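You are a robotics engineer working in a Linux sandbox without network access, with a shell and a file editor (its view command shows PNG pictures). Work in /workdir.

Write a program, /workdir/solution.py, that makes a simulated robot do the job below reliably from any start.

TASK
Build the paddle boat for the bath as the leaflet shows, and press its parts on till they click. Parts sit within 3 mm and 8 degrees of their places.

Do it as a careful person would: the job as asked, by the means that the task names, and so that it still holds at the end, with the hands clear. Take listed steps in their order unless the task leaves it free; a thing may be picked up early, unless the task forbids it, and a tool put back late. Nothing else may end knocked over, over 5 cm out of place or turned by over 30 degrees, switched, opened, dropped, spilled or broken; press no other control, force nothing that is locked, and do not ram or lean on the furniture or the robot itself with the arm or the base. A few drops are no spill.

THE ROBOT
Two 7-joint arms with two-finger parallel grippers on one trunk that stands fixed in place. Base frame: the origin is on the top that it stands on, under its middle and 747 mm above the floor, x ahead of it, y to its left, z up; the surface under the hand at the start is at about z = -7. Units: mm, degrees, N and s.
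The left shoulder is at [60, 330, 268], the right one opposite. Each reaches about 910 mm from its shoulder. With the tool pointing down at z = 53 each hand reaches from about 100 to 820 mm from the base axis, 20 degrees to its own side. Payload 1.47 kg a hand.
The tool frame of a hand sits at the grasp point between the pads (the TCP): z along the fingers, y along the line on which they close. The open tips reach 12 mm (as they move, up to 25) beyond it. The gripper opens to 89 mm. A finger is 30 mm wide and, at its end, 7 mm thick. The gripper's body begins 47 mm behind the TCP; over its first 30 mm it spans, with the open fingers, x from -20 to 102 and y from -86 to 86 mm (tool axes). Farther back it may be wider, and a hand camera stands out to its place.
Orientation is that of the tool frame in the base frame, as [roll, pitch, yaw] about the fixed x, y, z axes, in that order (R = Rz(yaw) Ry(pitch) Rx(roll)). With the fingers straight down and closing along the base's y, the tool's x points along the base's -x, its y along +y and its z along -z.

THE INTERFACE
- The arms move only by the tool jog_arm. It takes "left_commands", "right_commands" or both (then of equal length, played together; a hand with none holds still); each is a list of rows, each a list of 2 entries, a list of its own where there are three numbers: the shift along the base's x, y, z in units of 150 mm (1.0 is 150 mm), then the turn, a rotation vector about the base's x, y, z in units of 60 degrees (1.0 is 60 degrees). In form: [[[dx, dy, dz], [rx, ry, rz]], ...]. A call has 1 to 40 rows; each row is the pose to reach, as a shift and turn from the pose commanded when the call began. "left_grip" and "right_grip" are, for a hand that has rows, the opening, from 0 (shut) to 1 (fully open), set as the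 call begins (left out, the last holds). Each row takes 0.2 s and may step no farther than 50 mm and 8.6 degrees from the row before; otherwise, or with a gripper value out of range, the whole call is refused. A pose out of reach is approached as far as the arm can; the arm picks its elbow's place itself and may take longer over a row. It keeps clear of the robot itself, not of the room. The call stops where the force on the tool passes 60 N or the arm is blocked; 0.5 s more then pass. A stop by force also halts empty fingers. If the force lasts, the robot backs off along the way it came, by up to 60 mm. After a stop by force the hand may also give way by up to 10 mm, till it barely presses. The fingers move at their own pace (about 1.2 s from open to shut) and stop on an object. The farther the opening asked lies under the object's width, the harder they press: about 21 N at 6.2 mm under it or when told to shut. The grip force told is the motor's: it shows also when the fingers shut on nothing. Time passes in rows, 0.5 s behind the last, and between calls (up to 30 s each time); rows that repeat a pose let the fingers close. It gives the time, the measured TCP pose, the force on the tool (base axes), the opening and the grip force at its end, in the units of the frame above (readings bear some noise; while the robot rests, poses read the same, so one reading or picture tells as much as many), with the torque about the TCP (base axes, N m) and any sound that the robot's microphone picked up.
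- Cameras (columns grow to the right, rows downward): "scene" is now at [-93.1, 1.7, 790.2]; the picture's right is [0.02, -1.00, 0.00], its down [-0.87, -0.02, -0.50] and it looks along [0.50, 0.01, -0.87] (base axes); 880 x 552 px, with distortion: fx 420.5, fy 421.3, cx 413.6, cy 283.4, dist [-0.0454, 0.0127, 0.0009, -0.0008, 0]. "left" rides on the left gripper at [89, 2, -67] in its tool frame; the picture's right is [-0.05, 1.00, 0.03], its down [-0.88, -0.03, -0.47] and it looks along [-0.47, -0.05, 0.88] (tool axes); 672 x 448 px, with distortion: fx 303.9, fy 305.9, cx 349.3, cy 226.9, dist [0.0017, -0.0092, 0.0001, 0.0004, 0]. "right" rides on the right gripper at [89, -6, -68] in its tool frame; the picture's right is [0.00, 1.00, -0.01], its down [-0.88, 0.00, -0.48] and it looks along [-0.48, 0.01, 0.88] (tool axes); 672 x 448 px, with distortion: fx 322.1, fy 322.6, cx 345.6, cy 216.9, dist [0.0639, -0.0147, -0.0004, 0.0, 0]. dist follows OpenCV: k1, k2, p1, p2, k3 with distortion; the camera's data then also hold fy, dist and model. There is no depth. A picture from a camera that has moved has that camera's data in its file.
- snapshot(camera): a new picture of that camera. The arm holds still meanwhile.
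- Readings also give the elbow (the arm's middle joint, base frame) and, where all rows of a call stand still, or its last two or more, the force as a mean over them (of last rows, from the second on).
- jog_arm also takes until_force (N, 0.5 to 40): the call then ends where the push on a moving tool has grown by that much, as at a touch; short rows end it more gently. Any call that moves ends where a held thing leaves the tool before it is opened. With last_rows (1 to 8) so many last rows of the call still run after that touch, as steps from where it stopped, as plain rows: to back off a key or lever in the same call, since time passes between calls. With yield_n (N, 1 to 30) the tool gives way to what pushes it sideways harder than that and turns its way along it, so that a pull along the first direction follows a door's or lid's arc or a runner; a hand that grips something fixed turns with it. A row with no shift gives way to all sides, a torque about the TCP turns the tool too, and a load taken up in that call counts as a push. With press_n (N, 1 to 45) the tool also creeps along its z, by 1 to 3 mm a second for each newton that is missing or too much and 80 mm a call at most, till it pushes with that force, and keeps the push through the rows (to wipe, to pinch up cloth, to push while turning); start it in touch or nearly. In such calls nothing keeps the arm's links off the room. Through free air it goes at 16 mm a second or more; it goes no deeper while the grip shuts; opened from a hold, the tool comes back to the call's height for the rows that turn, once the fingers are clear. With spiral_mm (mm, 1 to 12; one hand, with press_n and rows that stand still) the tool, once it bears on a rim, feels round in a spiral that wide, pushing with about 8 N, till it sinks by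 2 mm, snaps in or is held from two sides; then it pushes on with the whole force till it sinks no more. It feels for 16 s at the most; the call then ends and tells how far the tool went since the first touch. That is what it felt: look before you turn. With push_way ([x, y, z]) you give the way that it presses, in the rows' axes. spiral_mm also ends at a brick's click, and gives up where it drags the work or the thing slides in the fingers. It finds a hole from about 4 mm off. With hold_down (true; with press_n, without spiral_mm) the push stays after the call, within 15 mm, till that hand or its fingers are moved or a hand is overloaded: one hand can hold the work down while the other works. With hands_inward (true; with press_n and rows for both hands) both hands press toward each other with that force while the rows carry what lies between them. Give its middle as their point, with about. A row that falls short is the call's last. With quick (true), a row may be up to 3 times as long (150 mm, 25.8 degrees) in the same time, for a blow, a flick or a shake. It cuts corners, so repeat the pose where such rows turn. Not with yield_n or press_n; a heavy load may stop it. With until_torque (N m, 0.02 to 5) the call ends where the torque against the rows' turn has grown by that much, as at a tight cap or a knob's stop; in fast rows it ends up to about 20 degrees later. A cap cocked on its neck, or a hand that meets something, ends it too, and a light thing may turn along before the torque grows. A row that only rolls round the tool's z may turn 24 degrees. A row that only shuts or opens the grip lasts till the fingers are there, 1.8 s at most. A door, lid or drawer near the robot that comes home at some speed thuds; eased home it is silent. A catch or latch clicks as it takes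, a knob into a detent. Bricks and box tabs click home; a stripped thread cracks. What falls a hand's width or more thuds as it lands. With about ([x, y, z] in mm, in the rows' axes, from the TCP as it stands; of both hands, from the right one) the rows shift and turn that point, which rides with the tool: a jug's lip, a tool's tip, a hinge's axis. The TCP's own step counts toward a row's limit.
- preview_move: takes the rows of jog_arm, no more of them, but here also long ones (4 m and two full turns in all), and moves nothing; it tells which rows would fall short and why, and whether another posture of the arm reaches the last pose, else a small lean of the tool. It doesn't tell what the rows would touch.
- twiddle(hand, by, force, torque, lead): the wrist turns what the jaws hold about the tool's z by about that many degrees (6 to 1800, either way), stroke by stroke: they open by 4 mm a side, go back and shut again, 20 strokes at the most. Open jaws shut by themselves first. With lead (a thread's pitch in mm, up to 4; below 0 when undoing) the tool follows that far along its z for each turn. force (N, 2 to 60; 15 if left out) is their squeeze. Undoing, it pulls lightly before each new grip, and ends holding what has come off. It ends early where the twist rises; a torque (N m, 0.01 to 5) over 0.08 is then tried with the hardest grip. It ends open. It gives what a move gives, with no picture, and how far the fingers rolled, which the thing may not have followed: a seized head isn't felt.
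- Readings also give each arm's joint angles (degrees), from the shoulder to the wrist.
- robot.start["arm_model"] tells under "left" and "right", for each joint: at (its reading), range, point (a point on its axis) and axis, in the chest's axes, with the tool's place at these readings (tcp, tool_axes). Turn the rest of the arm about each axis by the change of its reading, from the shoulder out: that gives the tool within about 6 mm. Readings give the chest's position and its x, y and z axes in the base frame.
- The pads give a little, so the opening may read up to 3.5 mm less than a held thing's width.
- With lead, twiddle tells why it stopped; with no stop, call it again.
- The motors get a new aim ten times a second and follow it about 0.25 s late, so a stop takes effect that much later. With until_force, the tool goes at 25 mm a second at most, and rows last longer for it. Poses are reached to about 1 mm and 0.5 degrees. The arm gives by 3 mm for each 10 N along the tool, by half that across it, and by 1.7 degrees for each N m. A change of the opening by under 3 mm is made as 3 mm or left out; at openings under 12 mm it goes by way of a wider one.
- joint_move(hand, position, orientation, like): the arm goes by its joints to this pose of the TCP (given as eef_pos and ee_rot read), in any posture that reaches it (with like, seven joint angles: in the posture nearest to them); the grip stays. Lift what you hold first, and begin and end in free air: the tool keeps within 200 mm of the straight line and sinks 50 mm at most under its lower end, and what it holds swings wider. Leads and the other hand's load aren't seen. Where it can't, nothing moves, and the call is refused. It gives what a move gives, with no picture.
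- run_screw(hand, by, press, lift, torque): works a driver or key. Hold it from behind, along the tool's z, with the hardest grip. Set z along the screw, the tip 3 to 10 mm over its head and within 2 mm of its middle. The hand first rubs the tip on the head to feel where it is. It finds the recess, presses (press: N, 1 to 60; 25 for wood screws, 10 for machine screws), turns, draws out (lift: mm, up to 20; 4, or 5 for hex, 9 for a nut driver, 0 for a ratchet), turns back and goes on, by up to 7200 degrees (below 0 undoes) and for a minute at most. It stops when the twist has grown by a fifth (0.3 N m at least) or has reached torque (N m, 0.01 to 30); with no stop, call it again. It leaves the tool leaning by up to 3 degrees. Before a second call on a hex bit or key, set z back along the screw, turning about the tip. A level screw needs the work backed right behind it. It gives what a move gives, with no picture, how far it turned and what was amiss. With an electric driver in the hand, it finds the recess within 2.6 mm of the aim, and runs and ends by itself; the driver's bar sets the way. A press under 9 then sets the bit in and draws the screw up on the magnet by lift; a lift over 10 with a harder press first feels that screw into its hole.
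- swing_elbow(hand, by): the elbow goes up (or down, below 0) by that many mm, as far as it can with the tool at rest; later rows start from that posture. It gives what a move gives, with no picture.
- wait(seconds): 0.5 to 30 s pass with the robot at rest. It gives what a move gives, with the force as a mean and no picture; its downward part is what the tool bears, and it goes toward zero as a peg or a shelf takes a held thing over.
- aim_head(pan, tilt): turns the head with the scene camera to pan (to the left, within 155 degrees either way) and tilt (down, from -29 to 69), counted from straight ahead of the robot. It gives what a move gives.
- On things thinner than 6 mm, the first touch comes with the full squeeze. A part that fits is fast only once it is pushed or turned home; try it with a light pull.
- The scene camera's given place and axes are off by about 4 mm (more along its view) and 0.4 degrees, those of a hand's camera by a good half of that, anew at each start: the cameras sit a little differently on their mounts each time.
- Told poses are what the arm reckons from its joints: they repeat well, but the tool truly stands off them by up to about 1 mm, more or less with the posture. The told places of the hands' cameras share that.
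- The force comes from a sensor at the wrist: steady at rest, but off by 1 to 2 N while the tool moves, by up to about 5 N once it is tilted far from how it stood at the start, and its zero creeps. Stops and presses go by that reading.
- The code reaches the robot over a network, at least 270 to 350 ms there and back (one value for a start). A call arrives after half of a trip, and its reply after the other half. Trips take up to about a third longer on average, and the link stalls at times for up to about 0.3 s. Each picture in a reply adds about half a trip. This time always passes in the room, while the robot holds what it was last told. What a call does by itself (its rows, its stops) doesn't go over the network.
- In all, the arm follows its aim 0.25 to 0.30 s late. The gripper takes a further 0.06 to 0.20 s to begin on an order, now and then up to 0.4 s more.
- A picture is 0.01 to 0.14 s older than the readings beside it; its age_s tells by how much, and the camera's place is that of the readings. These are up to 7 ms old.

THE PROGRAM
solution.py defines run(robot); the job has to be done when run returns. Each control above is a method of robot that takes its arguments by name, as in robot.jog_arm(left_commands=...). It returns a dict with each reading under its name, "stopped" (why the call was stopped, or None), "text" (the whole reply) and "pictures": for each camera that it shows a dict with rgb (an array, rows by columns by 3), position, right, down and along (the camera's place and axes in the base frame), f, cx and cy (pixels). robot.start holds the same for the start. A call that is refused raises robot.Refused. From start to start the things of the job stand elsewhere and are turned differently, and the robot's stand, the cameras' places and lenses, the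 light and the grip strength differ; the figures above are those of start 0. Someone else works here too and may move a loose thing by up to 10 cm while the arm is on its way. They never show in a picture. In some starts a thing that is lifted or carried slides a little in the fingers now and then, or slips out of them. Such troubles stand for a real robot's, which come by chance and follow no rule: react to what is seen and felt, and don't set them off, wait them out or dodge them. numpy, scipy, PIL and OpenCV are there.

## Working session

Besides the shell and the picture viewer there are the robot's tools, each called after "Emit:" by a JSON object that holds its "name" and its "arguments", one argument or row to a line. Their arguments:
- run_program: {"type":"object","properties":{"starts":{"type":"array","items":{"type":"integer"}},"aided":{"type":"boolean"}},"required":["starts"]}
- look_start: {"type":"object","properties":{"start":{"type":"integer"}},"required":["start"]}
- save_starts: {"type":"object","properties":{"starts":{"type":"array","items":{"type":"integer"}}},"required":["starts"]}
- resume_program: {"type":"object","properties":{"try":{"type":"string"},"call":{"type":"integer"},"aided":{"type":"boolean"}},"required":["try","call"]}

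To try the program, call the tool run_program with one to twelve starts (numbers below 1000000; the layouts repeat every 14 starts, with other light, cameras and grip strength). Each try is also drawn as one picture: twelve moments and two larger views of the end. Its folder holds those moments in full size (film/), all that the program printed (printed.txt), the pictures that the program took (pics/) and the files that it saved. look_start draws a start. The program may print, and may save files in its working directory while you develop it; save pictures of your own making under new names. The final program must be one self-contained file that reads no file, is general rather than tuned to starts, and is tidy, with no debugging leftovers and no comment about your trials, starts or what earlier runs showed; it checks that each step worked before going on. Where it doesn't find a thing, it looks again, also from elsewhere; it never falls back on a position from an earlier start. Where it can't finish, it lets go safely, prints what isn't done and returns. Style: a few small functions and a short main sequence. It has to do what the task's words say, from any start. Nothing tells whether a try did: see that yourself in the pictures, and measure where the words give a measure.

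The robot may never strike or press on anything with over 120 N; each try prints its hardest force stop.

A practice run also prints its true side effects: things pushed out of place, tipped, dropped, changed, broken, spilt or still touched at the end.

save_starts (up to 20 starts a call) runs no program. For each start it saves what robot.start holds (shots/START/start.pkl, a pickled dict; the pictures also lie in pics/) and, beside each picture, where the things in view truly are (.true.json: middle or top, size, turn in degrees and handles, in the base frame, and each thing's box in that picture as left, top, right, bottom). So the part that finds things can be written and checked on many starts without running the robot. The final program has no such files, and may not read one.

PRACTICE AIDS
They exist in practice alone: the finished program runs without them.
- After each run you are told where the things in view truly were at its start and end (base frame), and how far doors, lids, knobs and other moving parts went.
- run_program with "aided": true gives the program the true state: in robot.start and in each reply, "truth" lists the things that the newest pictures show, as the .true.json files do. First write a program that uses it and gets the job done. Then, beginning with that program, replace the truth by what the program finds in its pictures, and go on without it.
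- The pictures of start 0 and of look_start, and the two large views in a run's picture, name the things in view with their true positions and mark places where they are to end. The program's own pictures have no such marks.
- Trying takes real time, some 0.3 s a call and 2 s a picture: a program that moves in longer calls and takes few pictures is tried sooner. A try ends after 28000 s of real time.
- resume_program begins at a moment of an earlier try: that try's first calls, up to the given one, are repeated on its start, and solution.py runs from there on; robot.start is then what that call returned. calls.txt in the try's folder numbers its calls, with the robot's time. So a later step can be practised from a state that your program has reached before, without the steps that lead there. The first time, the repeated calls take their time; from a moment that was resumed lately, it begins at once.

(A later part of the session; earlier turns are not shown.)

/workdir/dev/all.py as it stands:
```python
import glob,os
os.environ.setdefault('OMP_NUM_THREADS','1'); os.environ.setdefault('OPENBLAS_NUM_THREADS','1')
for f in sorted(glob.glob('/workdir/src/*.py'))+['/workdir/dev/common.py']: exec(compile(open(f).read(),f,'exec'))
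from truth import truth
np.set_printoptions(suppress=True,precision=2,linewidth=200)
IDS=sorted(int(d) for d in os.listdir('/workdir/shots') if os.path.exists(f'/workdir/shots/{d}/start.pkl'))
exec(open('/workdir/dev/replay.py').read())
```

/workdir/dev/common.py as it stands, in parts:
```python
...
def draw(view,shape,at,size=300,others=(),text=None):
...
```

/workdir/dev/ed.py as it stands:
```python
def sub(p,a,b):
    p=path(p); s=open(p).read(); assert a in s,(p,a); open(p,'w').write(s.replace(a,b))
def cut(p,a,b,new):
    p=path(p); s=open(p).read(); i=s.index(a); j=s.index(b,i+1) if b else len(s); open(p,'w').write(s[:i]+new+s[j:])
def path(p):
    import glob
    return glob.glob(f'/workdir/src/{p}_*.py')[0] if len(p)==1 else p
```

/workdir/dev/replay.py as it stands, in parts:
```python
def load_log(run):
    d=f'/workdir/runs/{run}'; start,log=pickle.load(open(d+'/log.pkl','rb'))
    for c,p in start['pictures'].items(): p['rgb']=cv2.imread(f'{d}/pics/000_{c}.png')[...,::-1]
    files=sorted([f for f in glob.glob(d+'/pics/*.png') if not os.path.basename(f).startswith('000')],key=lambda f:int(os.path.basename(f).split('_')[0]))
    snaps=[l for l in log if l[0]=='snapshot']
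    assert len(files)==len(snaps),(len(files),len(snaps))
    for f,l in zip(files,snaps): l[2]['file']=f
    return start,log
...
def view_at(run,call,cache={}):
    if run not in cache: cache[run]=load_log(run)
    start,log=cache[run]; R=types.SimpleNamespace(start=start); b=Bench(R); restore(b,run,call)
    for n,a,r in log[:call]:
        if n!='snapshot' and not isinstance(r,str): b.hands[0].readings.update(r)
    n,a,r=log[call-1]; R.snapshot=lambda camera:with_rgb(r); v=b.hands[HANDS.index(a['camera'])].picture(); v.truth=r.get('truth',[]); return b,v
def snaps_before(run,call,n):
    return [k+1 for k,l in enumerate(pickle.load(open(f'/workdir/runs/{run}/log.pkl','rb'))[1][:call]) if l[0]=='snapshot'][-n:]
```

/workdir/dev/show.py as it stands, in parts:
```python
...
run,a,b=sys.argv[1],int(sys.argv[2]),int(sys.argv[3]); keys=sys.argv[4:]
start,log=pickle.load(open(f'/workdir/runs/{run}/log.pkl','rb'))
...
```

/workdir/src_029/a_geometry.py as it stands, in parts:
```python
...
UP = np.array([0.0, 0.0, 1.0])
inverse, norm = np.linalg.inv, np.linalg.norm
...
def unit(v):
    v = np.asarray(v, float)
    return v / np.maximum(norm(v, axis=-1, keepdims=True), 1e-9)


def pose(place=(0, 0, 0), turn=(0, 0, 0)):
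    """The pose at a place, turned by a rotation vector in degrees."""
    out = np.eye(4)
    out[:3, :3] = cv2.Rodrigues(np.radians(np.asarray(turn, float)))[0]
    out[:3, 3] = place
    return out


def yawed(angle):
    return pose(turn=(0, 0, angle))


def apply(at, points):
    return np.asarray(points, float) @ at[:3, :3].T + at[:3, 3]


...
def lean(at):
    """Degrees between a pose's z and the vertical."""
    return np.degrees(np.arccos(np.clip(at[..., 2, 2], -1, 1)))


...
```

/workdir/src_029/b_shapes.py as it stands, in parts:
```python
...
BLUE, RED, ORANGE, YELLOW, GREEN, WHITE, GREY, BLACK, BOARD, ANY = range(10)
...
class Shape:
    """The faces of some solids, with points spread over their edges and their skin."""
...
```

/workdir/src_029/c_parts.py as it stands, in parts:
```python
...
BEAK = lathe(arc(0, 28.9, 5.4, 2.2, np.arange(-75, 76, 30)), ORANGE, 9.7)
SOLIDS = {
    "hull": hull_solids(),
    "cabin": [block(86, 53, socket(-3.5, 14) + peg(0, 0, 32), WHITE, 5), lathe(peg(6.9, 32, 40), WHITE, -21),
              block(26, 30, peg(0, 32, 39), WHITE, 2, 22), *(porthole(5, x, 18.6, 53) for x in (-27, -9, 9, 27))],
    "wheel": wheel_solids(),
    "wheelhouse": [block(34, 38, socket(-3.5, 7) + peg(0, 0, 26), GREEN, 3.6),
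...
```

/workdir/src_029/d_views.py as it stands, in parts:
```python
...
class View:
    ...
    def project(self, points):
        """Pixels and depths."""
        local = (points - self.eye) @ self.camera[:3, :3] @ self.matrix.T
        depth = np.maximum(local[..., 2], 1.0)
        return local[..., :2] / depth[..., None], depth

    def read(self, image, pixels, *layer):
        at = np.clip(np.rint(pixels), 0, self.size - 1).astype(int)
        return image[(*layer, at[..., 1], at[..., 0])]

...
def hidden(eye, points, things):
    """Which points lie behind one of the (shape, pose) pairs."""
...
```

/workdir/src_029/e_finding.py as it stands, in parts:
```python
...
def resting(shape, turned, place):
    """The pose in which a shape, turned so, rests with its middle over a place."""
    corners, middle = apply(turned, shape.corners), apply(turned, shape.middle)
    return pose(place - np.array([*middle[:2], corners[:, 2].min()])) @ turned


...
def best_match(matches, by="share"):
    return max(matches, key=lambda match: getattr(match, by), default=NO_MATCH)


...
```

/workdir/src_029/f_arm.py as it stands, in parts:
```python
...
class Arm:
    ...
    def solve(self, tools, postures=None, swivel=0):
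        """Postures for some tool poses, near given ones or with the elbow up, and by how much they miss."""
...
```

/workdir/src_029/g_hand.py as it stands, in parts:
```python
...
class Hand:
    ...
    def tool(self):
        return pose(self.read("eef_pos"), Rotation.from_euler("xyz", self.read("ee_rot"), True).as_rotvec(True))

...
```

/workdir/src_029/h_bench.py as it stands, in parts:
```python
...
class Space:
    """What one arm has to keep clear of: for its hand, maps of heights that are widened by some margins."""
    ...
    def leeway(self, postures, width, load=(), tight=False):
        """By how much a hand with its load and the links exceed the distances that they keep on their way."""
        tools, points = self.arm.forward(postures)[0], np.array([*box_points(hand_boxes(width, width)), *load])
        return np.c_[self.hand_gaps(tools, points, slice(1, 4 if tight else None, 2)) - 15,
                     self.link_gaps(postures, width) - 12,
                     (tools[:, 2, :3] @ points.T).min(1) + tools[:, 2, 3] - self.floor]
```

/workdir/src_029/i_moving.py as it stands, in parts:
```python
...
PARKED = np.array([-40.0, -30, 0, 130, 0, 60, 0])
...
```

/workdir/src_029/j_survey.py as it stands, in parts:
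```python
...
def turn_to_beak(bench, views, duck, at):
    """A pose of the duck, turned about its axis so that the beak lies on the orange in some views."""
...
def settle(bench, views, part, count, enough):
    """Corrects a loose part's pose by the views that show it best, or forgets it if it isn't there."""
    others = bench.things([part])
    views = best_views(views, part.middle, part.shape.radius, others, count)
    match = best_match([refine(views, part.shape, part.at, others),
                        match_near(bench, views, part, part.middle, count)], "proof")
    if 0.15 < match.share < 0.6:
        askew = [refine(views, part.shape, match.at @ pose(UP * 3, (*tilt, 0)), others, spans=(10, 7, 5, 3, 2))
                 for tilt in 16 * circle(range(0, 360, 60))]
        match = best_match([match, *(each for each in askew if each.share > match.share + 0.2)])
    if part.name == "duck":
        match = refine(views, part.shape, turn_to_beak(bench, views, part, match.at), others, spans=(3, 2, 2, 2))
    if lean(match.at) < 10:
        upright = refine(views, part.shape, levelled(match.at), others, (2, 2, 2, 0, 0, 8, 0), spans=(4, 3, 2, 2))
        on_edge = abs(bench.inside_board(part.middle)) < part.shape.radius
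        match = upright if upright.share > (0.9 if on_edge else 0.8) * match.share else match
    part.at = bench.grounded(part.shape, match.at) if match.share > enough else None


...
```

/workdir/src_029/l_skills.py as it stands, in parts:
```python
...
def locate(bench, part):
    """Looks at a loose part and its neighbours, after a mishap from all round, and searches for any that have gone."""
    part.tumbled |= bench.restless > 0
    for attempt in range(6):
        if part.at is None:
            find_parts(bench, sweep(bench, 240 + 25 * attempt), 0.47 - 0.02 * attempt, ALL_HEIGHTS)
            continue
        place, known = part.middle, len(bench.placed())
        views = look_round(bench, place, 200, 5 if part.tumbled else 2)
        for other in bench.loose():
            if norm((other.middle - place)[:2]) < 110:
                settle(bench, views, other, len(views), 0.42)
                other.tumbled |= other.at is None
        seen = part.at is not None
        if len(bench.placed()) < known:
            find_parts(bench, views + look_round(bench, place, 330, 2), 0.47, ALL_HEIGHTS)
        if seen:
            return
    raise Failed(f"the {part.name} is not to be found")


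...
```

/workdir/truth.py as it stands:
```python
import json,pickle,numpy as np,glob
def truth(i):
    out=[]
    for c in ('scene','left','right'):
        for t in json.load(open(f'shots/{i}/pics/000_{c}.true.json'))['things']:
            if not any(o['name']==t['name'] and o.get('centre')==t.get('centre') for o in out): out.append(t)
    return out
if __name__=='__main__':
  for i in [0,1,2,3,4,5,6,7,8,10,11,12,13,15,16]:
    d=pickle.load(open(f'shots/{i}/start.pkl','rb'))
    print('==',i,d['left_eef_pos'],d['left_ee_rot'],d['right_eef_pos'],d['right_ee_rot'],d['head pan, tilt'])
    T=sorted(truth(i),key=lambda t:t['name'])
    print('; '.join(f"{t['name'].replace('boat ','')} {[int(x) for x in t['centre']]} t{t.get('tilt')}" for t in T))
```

```bash
cd /workdir && cat dev/show.py; cat > dev/t80.py <<'E'
# the upright duck: its yaw from the recorded views
exec(open('dev/all.py').read())
import re
rows=[]
for run in sys.argv[1:]:
    for l in open(f'runs/{run}/trace.txt'):
        if 'TAKE duck' in l and ' L0 ->' in l:
            call=int(l.split()[0]); b=view_at(run,call)[0]; vs=[view_at(run,c)[1] for c in snaps_before(run,call,2)]
            t=[t for t in vs[-1].truth if 'duck' in t['name']][0]; p=b.parts[13]
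            yaw=t['turn'] if 'turn' in t else t
            p.at=resting(p.shape,pose(),[*t['centre'][:2],b.board[2,3]]); settle(b,vs,p,2,0.42)
            got=np.degrees(np.arctan2(p.at[1,0],p.at[0,0])); print(run,call,yaw,round(got),[round(np.degrees(np.arctan2(*apply(inverse(p.at),v.eye)[1::-1]))) for v in vs],flush=True)
            ims=[draw(v,p.shape,p.at,240) for v in vs]
            for v in vs: v.rgb=cv2.cvtColor(v.colours[ORANGE],8); ims.append(draw(v,p.shape,p.at,240))
            rows.append(np.hstack(ims))
rows+=[0*rows[0]]*(len(rows)%2)
cv2.imwrite('v/a.png',np.vstack([np.hstack(rows[i:i+2]) for i in range(0,len(rows),2)]))
E
python3 dev/t80.py 029_start52 029_start60 029_start44 029_start49 029_start50 029_start55 027_start33 027_start39 027_start40 027_start43 027_start48
```

```text
import sys,pickle,numpy as np
np.set_printoptions(suppress=True,precision=1,linewidth=200)
run,a,b=sys.argv[1],int(sys.argv[2]),int(sys.argv[3]); keys=sys.argv[4:]
start,log=pickle.load(open(f'/workdir/runs/{run}/log.pkl','rb'))
for k in range(a,b+1):
    n,arg,r=log[k-1]
    if isinstance(r,str): print(k,n,'REFUSED',r); continue
    if n=='snapshot':
        print(k,'snap',arg['camera'],[(t['name'][-9:],t.get('centre'),t.get('turn',t.get('yaw')),t.get('tilt')) for t in r.get('truth',[]) if any(x in t['name'] for x in keys)]); continue
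    h=arg.get('hand') or ('left' if 'left_commands' in arg else 'right'); c=arg.get(h+'_commands')
    print(k,n[:3],h[0],f"t{r['t']:.0f}",np.array(c[-1][0])*150 if c else np.array(arg.get('position',0)),'->',np.array(r[h+'_eef_pos']),'w',r[h+'_gripper_width'],'F',np.array(r[h+'_wrist_force']),np.round(r[h+'_joint angles']).astype(int) if 'q' in keys else '',r.get('heard') or '',(r['stopped'] or '')[:90], r['text'].split('t: ')[0][:200].strip() if 'text' in keys else '')
029_start52 951 {'name': 'duck captain', 'centre': [413.0, 618.0, 26.0], 'size': [25.0, 25.0, 44.0], 'yaw': 63.0, 'tilt': 0, 'foot_top_z': [4.0, 48.0]} 78 [-24, -43]
029_start60 672 {'name': 'duck captain', 'centre': [169.0, 94.0, 22.0], 'size': [26.0, 26.0, 46.0], 'yaw': 18.0, 'tilt': 0, 'foot_top_z': [-1.0, 45.0]} 17 [4, -178]
029_start44 921 {'name': 'duck captain', 'centre': [230.0, -127.0, 26.0], 'size': [23.0, 23.0, 41.0], 'yaw': -32.0, 'tilt': 0, 'foot_top_z': [5.0, 46.0]} -32 [-155, -46]
029_start49 784 {'name': 'duck captain', 'centre': [396.0, 539.0, 24.0], 'size': [24.0, 24.0, 43.0], 'yaw': 91.0, 'tilt': 0, 'foot_top_z': [3.0, 45.0]} 93 [-12, 167]
029_start50 741 {'name': 'duck captain', 'centre': [608.0, -164.0, 24.0], 'size': [27.0, 27.0, 47.0], 'yaw': -63.0, 'tilt': 0, 'foot_top_z': [0.0, 47.0]} -60 [36, 98]
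029_start55 693 {'name': 'duck captain', 'centre': [444.0, 129.0, 23.0], 'size': [27.0, 27.0, 47.0], 'yaw': -60.0, 'tilt': 0, 'foot_top_z': [-1.0, 46.0]} -60 [168, 40]
029_start55 734 {'name': 'duck captain', 'centre': [432.0, 191.0, 23.0], 'size': [27.0, 27.0, 47.0], 'yaw': -54.0, 'tilt': 0, 'foot_top_z': [-1.0, 46.0]} -52 [132, 12]
027_start33 742 {'name': 'duck captain', 'centre': [433.0, 565.0, 27.0], 'size': [25.0, 25.0, 45.0], 'yaw': 90.0, 'tilt': 0, 'foot_top_z': [5.0, 50.0]} 89 [-15, 177]
027_start39 717 {'name': 'duck captain', 'centre': [368.0, 587.0, 29.0], 'size': [25.0, 25.0, 45.0], 'yaw': 118.0, 'tilt': 0, 'foot_top_z': [6.0, 51.0]} 117 [145, -78]
027_start40 985 {'name': 'duck captain', 'centre': [343.0, 41.0, 27.0], 'size': [26.0, 26.0, 45.0], 'yaw': -88.0, 'tilt': 0, 'foot_top_z': [4.0, 49.0]} -87 [-15, 170]
027_start43 728 {'name': 'duck captain', 'centre': [493.0, 349.0, 29.0], 'size': [26.0, 26.0, 47.0], 'yaw': 61.0, 'tilt': 0, 'foot_top_z': [6.0, 53.0]} 60 [-8, -171]
027_start48 1054 {'name': 'duck captain', 'centre': [554.0, -45.0, 25.0], 'size': [24.0, 24.0, 44.0], 'yaw': 2.0, 'tilt': 0, 'foot_top_z': [3.0, 46.0]} 2 [-52, 20]
```

View /workdir/v/a.png

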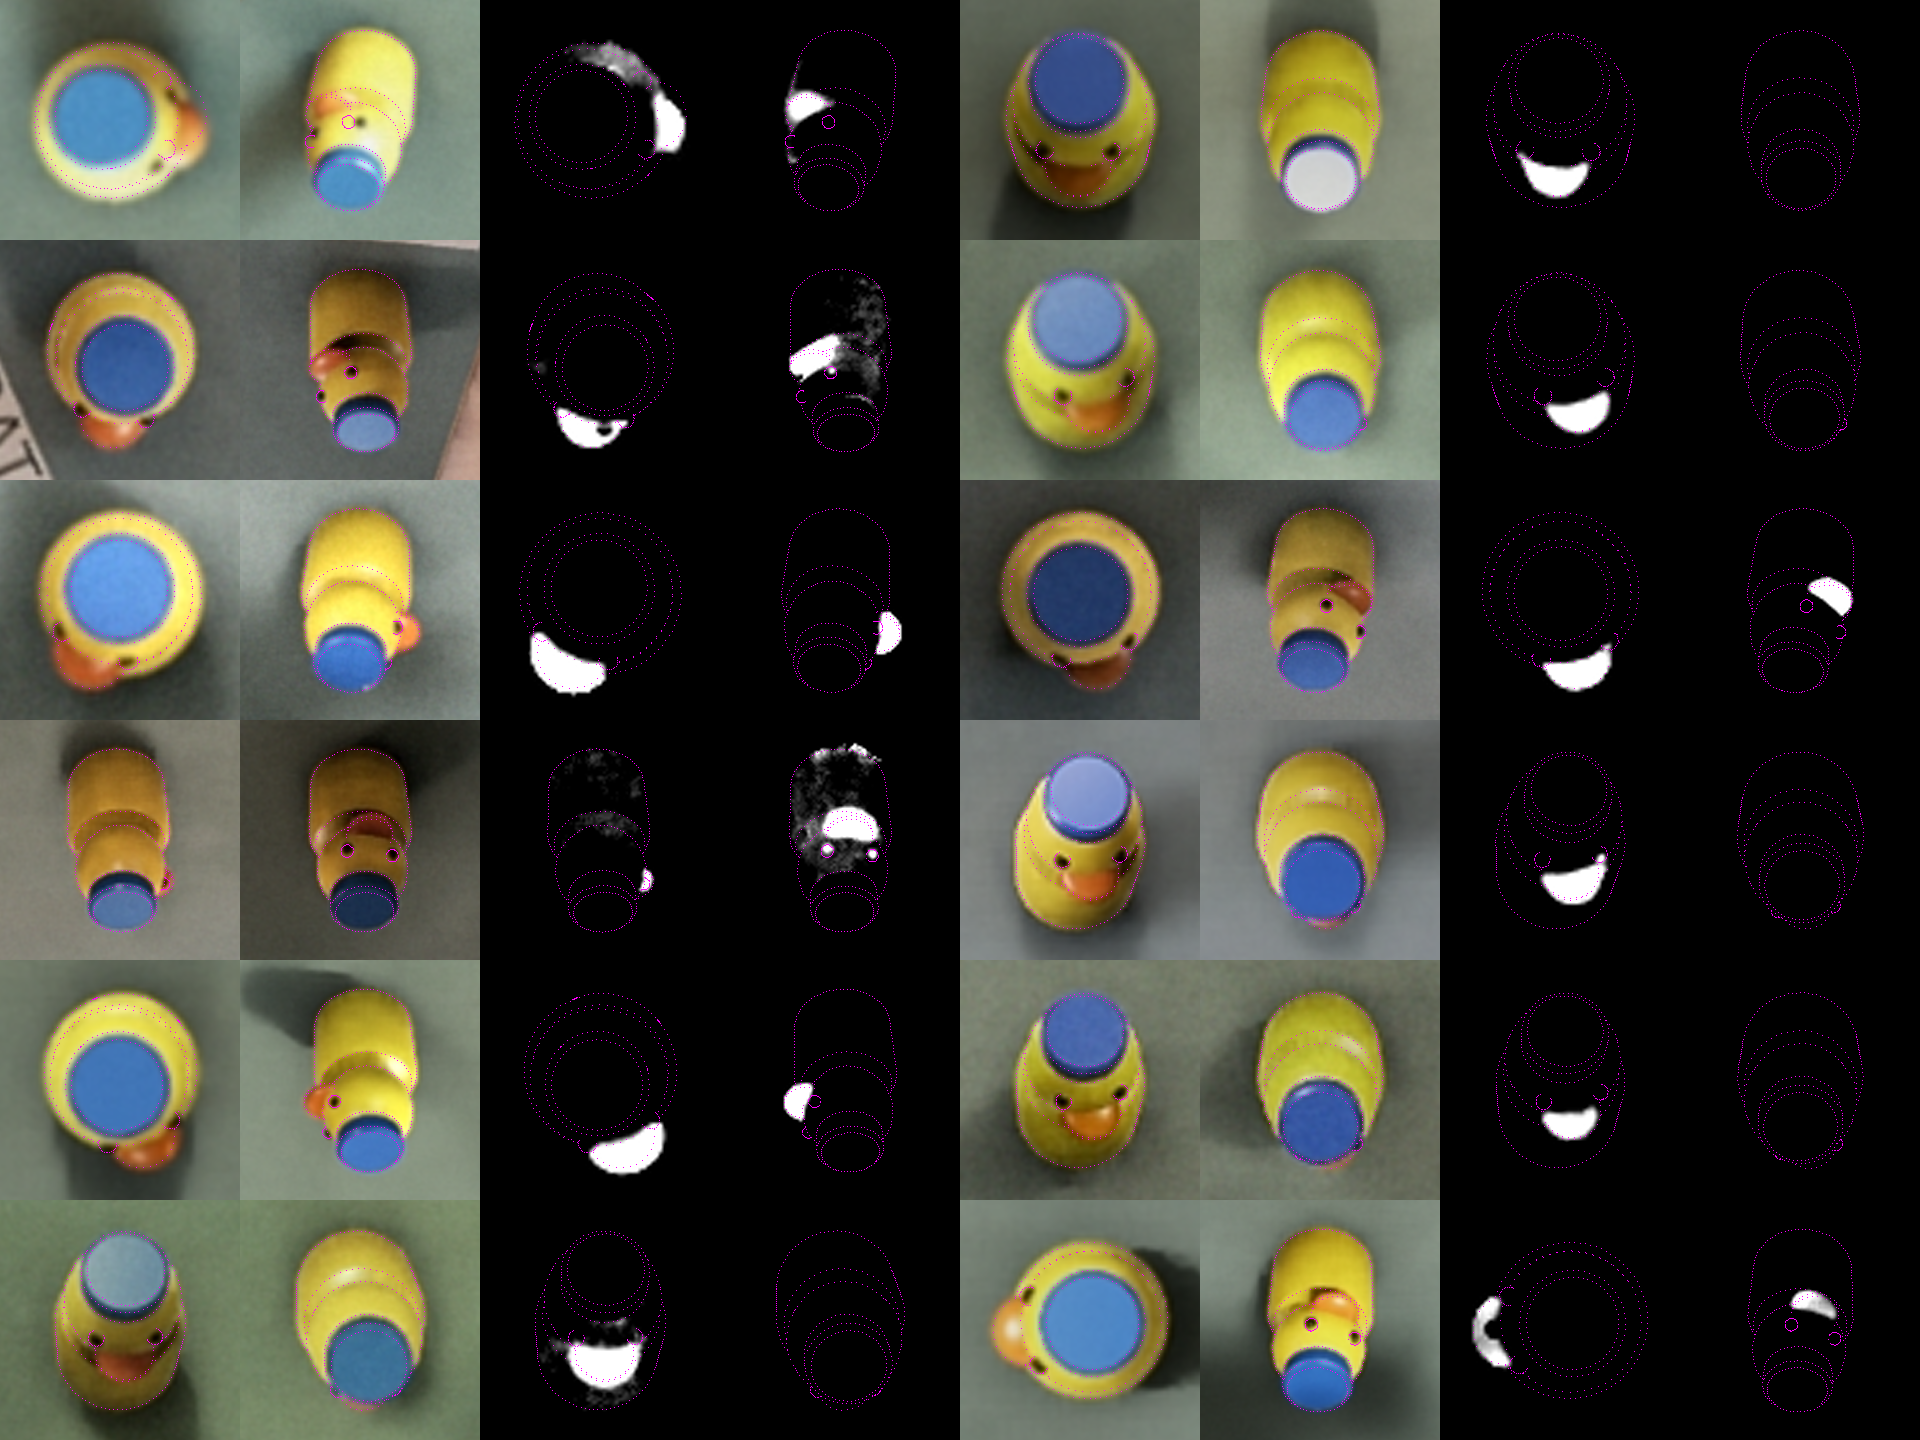

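```bash
cd /workdir && cat > dev/t81.py <<'E'
# the upright duck: yaw estimators
exec(open('dev/all.py').read())
def yaw(a): return np.degrees(np.arctan2(a[1,0],a[0,0]))
def wrap(a): return round((a+180)%360-180)
for run in sys.argv[1:]:
    for l in open(f'runs/{run}/trace.txt'):
        if 'TAKE duck' in l and ' L0 ->' in l:
            call=int(l.split()[0]); b=view_at(run,call)[0]; vs=[view_at(run,c)[1] for c in snaps_before(run,call,2)]
            t=[t for t in vs[-1].truth if 'duck' in t['name']][0]; p=b.parts[13]; out=[]
            _r=refine
            def refine(v,s,a,*x,**k):
                r=_r(v,s,a,*x,**k); out.append(f"{wrap(yaw(a)-t['yaw'])}>{wrap(yaw(r.at)-t['yaw'])}(L{lean(r.at):.0f},{r.share:.2f})"); return r
            p.at=resting(p.shape,pose(),[*t['centre'][:2],b.board[2,3]]); settle(b,vs,p,2,0.42); refine=_r
            at=refine(vs,p.shape,p.at,[],(2,2,2,0,0,0,0),spans=(4,3,2,2)).at
            beak=Shape([BEAK],b.scale); eyes=Shape(SOLIDS['duck'][-2:],b.scale)
            def score(shape,there,f):
                tot=0; pts=apply(there,shape.skin)
                for v in vs:
                    w=np.maximum((shape.skin_normals@there[:3,:3].T*unit(v.eye-pts)).sum(1),0)*~hidden(v.eye,pts+1.3*unit(pts-v.eye),[(p.shape,there)])
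                    tot+=w@f(v,v.project(pts)[0])
                return tot
            A=np.arange(-30,31); res=[]
            for sh,f in ((beak,lambda v,px:v.read(v.colours[ORANGE],px)/255-0.5),):
                sc=ndimage.gaussian_filter1d([score(sh,at@yawed(a),f) for a in A],2); res.append(wrap(yaw(at)+A[np.argmax(sc)]-t['yaw']))
            multi=best_match(refine(vs,p.shape,at@yawed(a),[],(2,2,2,0,0,8,0),spans=(3,2,2)) for a in (-16,-8,0,8,16))
            print(run,' '.join(out[-2:]),'coarse',wrap(yaw(turn_to_beak(b,vs,p,at))-t['yaw']),'fine',res,'multi',wrap(yaw(multi.at)-t['yaw']),round(multi.share,2),flush=True)
E
python3 dev/t81.py 029_start52 029_start60 029_start44 029_start49 029_start50 029_start55 027_start33 027_start39 027_start40 027_start43 027_start48 022_start27 022_start31 022_start34 022_start22 022_start29
```

```text
Traceback (most recent call last):
  File "/workdir/dev/t81.py", line 15, in <module>
    beak=Shape([BEAK],b.scale); eyes=Shape(SOLIDS['duck'][-2:],b.scale)
                                     ~~~~~^^^^^^^^^^^^^^^^^^^^^^^^^^^^^
  File "/workdir/src/b_shapes.py", line 70, in __init__
    self.spread_skin(colours)
    ~~~~~~~~~~~~~~~~^^^^^^^^^
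  File "/workdir/src/b_shapes.py", line 100, in spread_skin
    self.skin, self.skin_normals, self.skin_colours = self.dust[some], self.normals[i[some]], colours[i[some]]
                                                      ~~~~~~~~~^^^^^^
ValueError: slice step cannot be zero
```

```bash
cd /workdir && sed -i "s/; eyes=Shape.*$//" dev/t81.py && python3 dev/t81.py 029_start52 029_start60 029_start44 029_start49 029_start50 029_start55 027_start33 027_start39 027_start40 027_start43 027_start48 022_start27 022_start31 022_start34 022_start22 022_start29
```

```text
029_start52 14>14(L1,0.57) 14>15(L0,0.56) coarse 15 fine [11] multi -1 0.61
029_start60 -1>0(L0,0.65) 0>-1(L0,0.66) coarse -1 fine [-3] multi -2 0.66
029_start44 -8>-1(L0,0.65) -1>0(L0,0.65) coarse -8 fine [-3] multi 0 0.65
029_start49 -1>1(L0,0.65) 1>2(L0,0.66) coarse 2 fine [1] multi 2 0.65
029_start50 4>3(L0,0.62) 3>3(L0,0.61) coarse 3 fine [2] multi -1 0.62
029_start55 1>0(L0,0.61) 0>0(L0,0.61) coarse 0 fine [0] multi 0 0.61
029_start55 -1>1(L0,0.69) 1>2(L0,0.69) coarse -2 fine [0] multi 0 0.69
027_start33 3>0(L0,0.70) 0>-1(L0,0.70) coarse 3 fine [2] multi 0 0.7
027_start39 0>0(L1,0.62) 0>-1(L0,0.60) coarse -1 fine [-1] multi -3 0.6
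027_start40 0>1(L0,0.72) 1>1(L0,0.72) coarse 1 fine [-3] multi 1 0.72
027_start43 -1>-1(L0,0.67) -1>-1(L0,0.67) coarse -1 fine [3] multi -1 0.67
027_start48 0>0(L0,0.66) 0>0(L0,0.66) coarse 0 fine [2] multi -1 0.66
022_start27 -3>1(L1,0.59) 1>2(L0,0.58) coarse -2 fine [2] multi 2 0.58
022_start31 1>-1(L1,0.69) -1>-1(L0,0.68) coarse 3 fine [3] multi -1 0.69
022_start22 0>0(L0,0.68) 0>0(L0,0.68) coarse -4 fine [0] multi -1 0.68
022_start29 -2>0(L0,0.63) 0>0(L0,0.63) coarse 0 fine [-1] multi -1 0.63
```

```bash
cd /workdir && python3 - <<'E'
exec(open('dev/ed.py').read())
sub('j','''        match = refine(views, part.shape, turn_to_beak(bench, views, part, match.at), others, spans=(3, 2, 2, 2))
''','''        facing = turn_to_beak(bench, views, part, match.at)
        match = best_match(refine(views, part.shape, facing @ yawed(angle), others, spans=(3, 2, 2))
                           for angle in range(-24, 25, 8))
''')
sub('l','5 if part.tumbled else 2','5 if part.tumbled or part.name == "duck" and lean(part.at) < 10 else 2')
E
python3 dev/show.py 029_start55 850 865 q; cat > dev/t82.py <<'E'
exec(open('dev/all.py').read())
run='029_start55'; b,v=view_at(run,853); start,log=load_log(run)
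for stop in (853,861,865):
    for n,a,r in log[:stop]:
        if n!='snapshot' and not isinstance(r,str): b.hands[0].readings.update(r)
    h=b.hands[0]; sp=Space(b,h,h.other.posture)
    print(stop,h.posture,h.tool[:3,2],h.tool[:3,0],'\n',sp.leeway(np.linspace(h.posture,PARKED,21)[:12],h.width))
    for z in (40,110,210): q=h.arm.solve(pose(UP*z)@h.tool[None],h.posture); print(z,q,sp.leeway(q[0],h.width))
E
python3 dev/t82.py
```

```text
850 jog l t1830 [ 0.  0. 75.] -> [398.  364.1 105.8] w 25.5 F [-1.  -0.3 -0.5] [ -6 -14  -1 154   2  39 -37]   
851 joi l t1832 [403.5 259.8 117. ] -> [404.2 259.2 117.1] w 25.5 F [-0.4  0.2 -1. ] [ 30  10   0 128 -30  77   8]   
852 joi l t1834 [423.3  62.  228. ] -> [423.7  62.  228.3] w 25.5 F [-0.8  2.6 -0.8] [ 67  34   0 102 -62 114  52]   
853 snap left []
854 joi r t1838 [ 548.6 -313.5  361.5] -> [ 548.5 -314.9  361.1] w 88.5 F [-0.3 -0.6  0. ] [  1  -6   0 105   0  72  37]   
855 joi r t1840 [466.7  62.2 319.4] -> [467.1  62.  319. ] w 88.5 F [-0.4 -0.4  0.1] [42 18  2 80 -1 83 74]   
856 jog r t1843 [0. 0. 0.] -> [467.2  62.  319.1] w 19.6 F [-0.3 -0.2 -0.1] [42 18  2 80 -1 83 74]   
857 jog r t1847 [ -1.4   1.5 -74.5] -> [465.3  63.5 245. ] w 19.6 F [-0.7 -0.4  0.3] [42 18  2 91 -1 71 75]   
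858 jog r t1849 [0. 0. 0.] -> [465.7  63.9 245.1] w 2.0 F [0.3 0.6 0.3] [42 18  2 92 -1 70 75]   
859 jog l t1850 [0. 0. 0.] -> [423.8  61.9 227.6] w 42.0 F [-1.2  2.4 -0.7] [ 67  34   0 102 -62 114  52]   
860 jog l t1852 [-37.3 -65.1  -0. ] -> [386.1  -3.4 228.3] w 42.0 F [-1.   2.3 -0.5] [ 72  42   1  88 -59 122  50]   
861 jog l t1854 [0. 0. 0.] -> [386.3  -3.1 228.1] w 88.8 F [-1.   2.3 -0.6] [ 72  42   1  88 -59 122  50]   
862 jog r t1863 [0. 0. 0.] -> [465.4  63.6 245. ] w 19.9 F [-0.6 -0.3  0.4] [42 18  2 91 -1 71 75] thud  
863 jog r t1864 [-0. -0.  0.] -> [465.4  63.6 245. ] w 19.9 F [-0.6 -0.2  0.3] [42 18  2 91 -1 71 75]   
864 jog r t1865 [ 0.  0. 75.] -> [465.6  63.4 319.8] w 19.9 F [-0.6 -0.5  0.2] [42 18  2 79 -1 83 75]   
865 jog r t1868 [0. 0. 0.] -> [465.7  63.4 319.8] w 88.5 F [-0.8 -0.4  0. ] [42 18  2 79 -1 83 75]   
853 [ 66.7  34.2  -0.4 101.8 -61.7 114.5  52.1] [0.49 0.87 0.  ] [ 0.87 -0.49 -0.  ] 
 [[ 99.52  99.52  97.34  35.35 164.31  76.13 323.39 356.36 121.4 ]
 [137.67 136.79 135.37  55.81 181.04 124.48 317.17 349.04 125.11]
 [161.68 161.68 155.27  75.03 193.6  173.43 311.05 341.88 126.83]
 [164.09 164.09 164.09  93.29 206.19 221.93 305.08 335.06 129.23]
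 [167.31 127.6   91.13 109.82 218.85 269.33 299.36 328.76 132.46]
 [ 56.79  47.92  29.6  118.11 231.63 315.18 293.93 323.15 136.63]
 [ 38.84  38.84  17.73 102.56 244.56 331.01 288.88 318.4  141.85]
 [ 38.3   31.3   11.1   95.96 257.65 344.58 284.26 314.66 146.71]
 [ 32.71  25.43  11.84  94.2  270.93 356.34 280.12 312.07 148.7 ]
 [ 34.93  34.93  14.37  96.78 273.52 366.07 276.49 310.75 152.06]
 [ 46.26  46.26  19.06 102.96 273.84 373.61 273.42 310.76 156.89]
 [ 59.43  55.82  32.23 112.67 273.88 378.84 270.92 312.16 163.26]]
40 (array([[ 66.96,  29.97,  -0.41, 101.94, -63.23, 116.57,  48.14]]), array([0.])) [[139.07 139.07 136.94  42.99 203.89  81.24 321.66 370.1  160.95]]
110 (array([[ 67.48,  23.69,  -0.42, 100.46, -66.67, 120.23,  40.34]]), array([0.])) [[209.07 209.07 206.94  57.72 266.5  101.89 326.96 401.04 230.95]]
210 (array([[ 68.18,  17.66,  -0.44,  94.66, -73.38, 124.86,  27.39]]), array([0.])) [[309.07 309.07 306.94  66.43 269.76 126.54 351.97 457.25 330.95]]
861 [ 71.9  42.3   1.4  88.2 -59.3 121.8  49.7] [0.5  0.87 0.  ] [ 0.87 -0.5  -0.  ] 
 [[  98.96   98.96   98.96    6.1   163.92   -5.47  346.61  359.78   91.51]
 [ 109.37  108.35  108.35   29.01  182.34  -51.76  341.16  353.93   95.78]
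 [ 126.52  126.52  124.47   51.55  196.62  -89.23  335.51  348.12  100.8 ]
 [ 141.53  141.53  141.53   73.2   210.8   -95.5   329.76  342.52  106.68]
 [ 148.36  148.36  148.36   92.94  224.9  -106.91  323.99  337.32  113.51]
 [ 156.19  156.19  156.19  111.15  238.95 -127.88  318.27  332.68  121.34]
 [  51.12   51.12   29.18  117.69  252.95 -100.89  312.68  328.77  130.23]
 [  24.67   24.67    4.47   97.58  266.94 -111.39  307.3   325.72  138.55]
 [  19.52   13.12   -7.68   89.98  271.51  -77.49  302.18  323.66  144.03]
 [  15.97   15.97   -4.67   91.62  272.63  -29.19  297.39  322.69  150.71]
 [  27.66   19.95    0.46   97.71  273.39   13.03  292.98  322.87  158.64]
 [  37.39   27.4    13.8   107.56  273.81   56.13  288.99  324.24  167.85]]
40 (array([[ 72.16,  38.36,   1.39,  88.32, -61.1 , 123.86,  45.89]]), array([0.])) [[139.15 139.15 139.15  11.97 204.12  -9.64 344.91 371.01 131.67]]
110 (array([[ 72.67,  32.75,   1.37,  86.7 , -65.18, 127.5 ,  38.18]]), array([0.])) [[209.15 209.15 209.15  23.54 259.93 -16.59 349.94 397.58 201.67]]
210 (array([[ 73.41,  27.71,   1.34,  80.43, -73.41, 132.13,  24.72]]), array([0.])) [[309.15 309.15 309.15  36.57 263.82 -88.28 373.83 448.54 301.67]]
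865 [ 71.9  42.3   1.4  88.2 -59.3 121.8  49.7] [0.5  0.87 0.  ] [ 0.87 -0.5  -0.  ] 
 [[  98.96   98.96   98.96    6.1   163.92  -16.64  346.61  359.78   91.51]
 [ 109.37  108.35  108.35   29.01  182.34  -47.65  341.16  353.93   95.78]
 [ 126.52  126.52  124.47   51.55  196.62  -52.16  335.51  348.12  100.8 ]
 [ 141.53  141.53  141.53   73.2   210.8   -52.55  329.76  342.52  106.68]
 [ 148.36  148.36  148.36   92.94  224.9   -71.6   323.99  337.32  113.51]
 [ 156.19  156.19  156.19  111.15  238.95  -76.45  318.27  332.68  121.34]
 [  51.12   51.12   29.18  117.69  252.95  -94.31  312.68  328.77  130.23]
 [  24.67   24.67    4.47   97.58  266.94 -133.17  307.3   325.72  138.55]
 [  19.52   13.12   -7.68   89.98  271.51  -96.72  302.18  323.66  144.03]
 [  15.97   15.97   -4.67   91.62  272.63  -48.08  297.39  322.69  150.71]
 [  27.66   19.95    0.46   97.71  273.39   -0.38  292.98  322.87  158.64]
 [  37.39   27.4    13.8   107.56  273.81   45.53  288.99  324.24  167.85]]
40 (array([[ 72.17,  38.36,   1.39,  88.33, -61.09, 123.86,  45.9 ]]), array([0.])) [[139.15 139.15 139.15  11.95 204.12 -36.61 344.85 370.94 131.67]]
110 (array([[ 72.68,  32.75,   1.37,  86.7 , -65.18, 127.51,  38.19]]), array([0.])) [[209.15 209.15 209.15  23.53 259.94 -30.54 349.88 397.52 201.67]]
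210 (array([[ 73.42,  27.71,   1.34,  80.44, -73.41, 132.14,  24.73]]), array([0.])) [[309.15 309.15 309.15  36.57 263.83 -39.73 373.77 448.48 301.67]]
```

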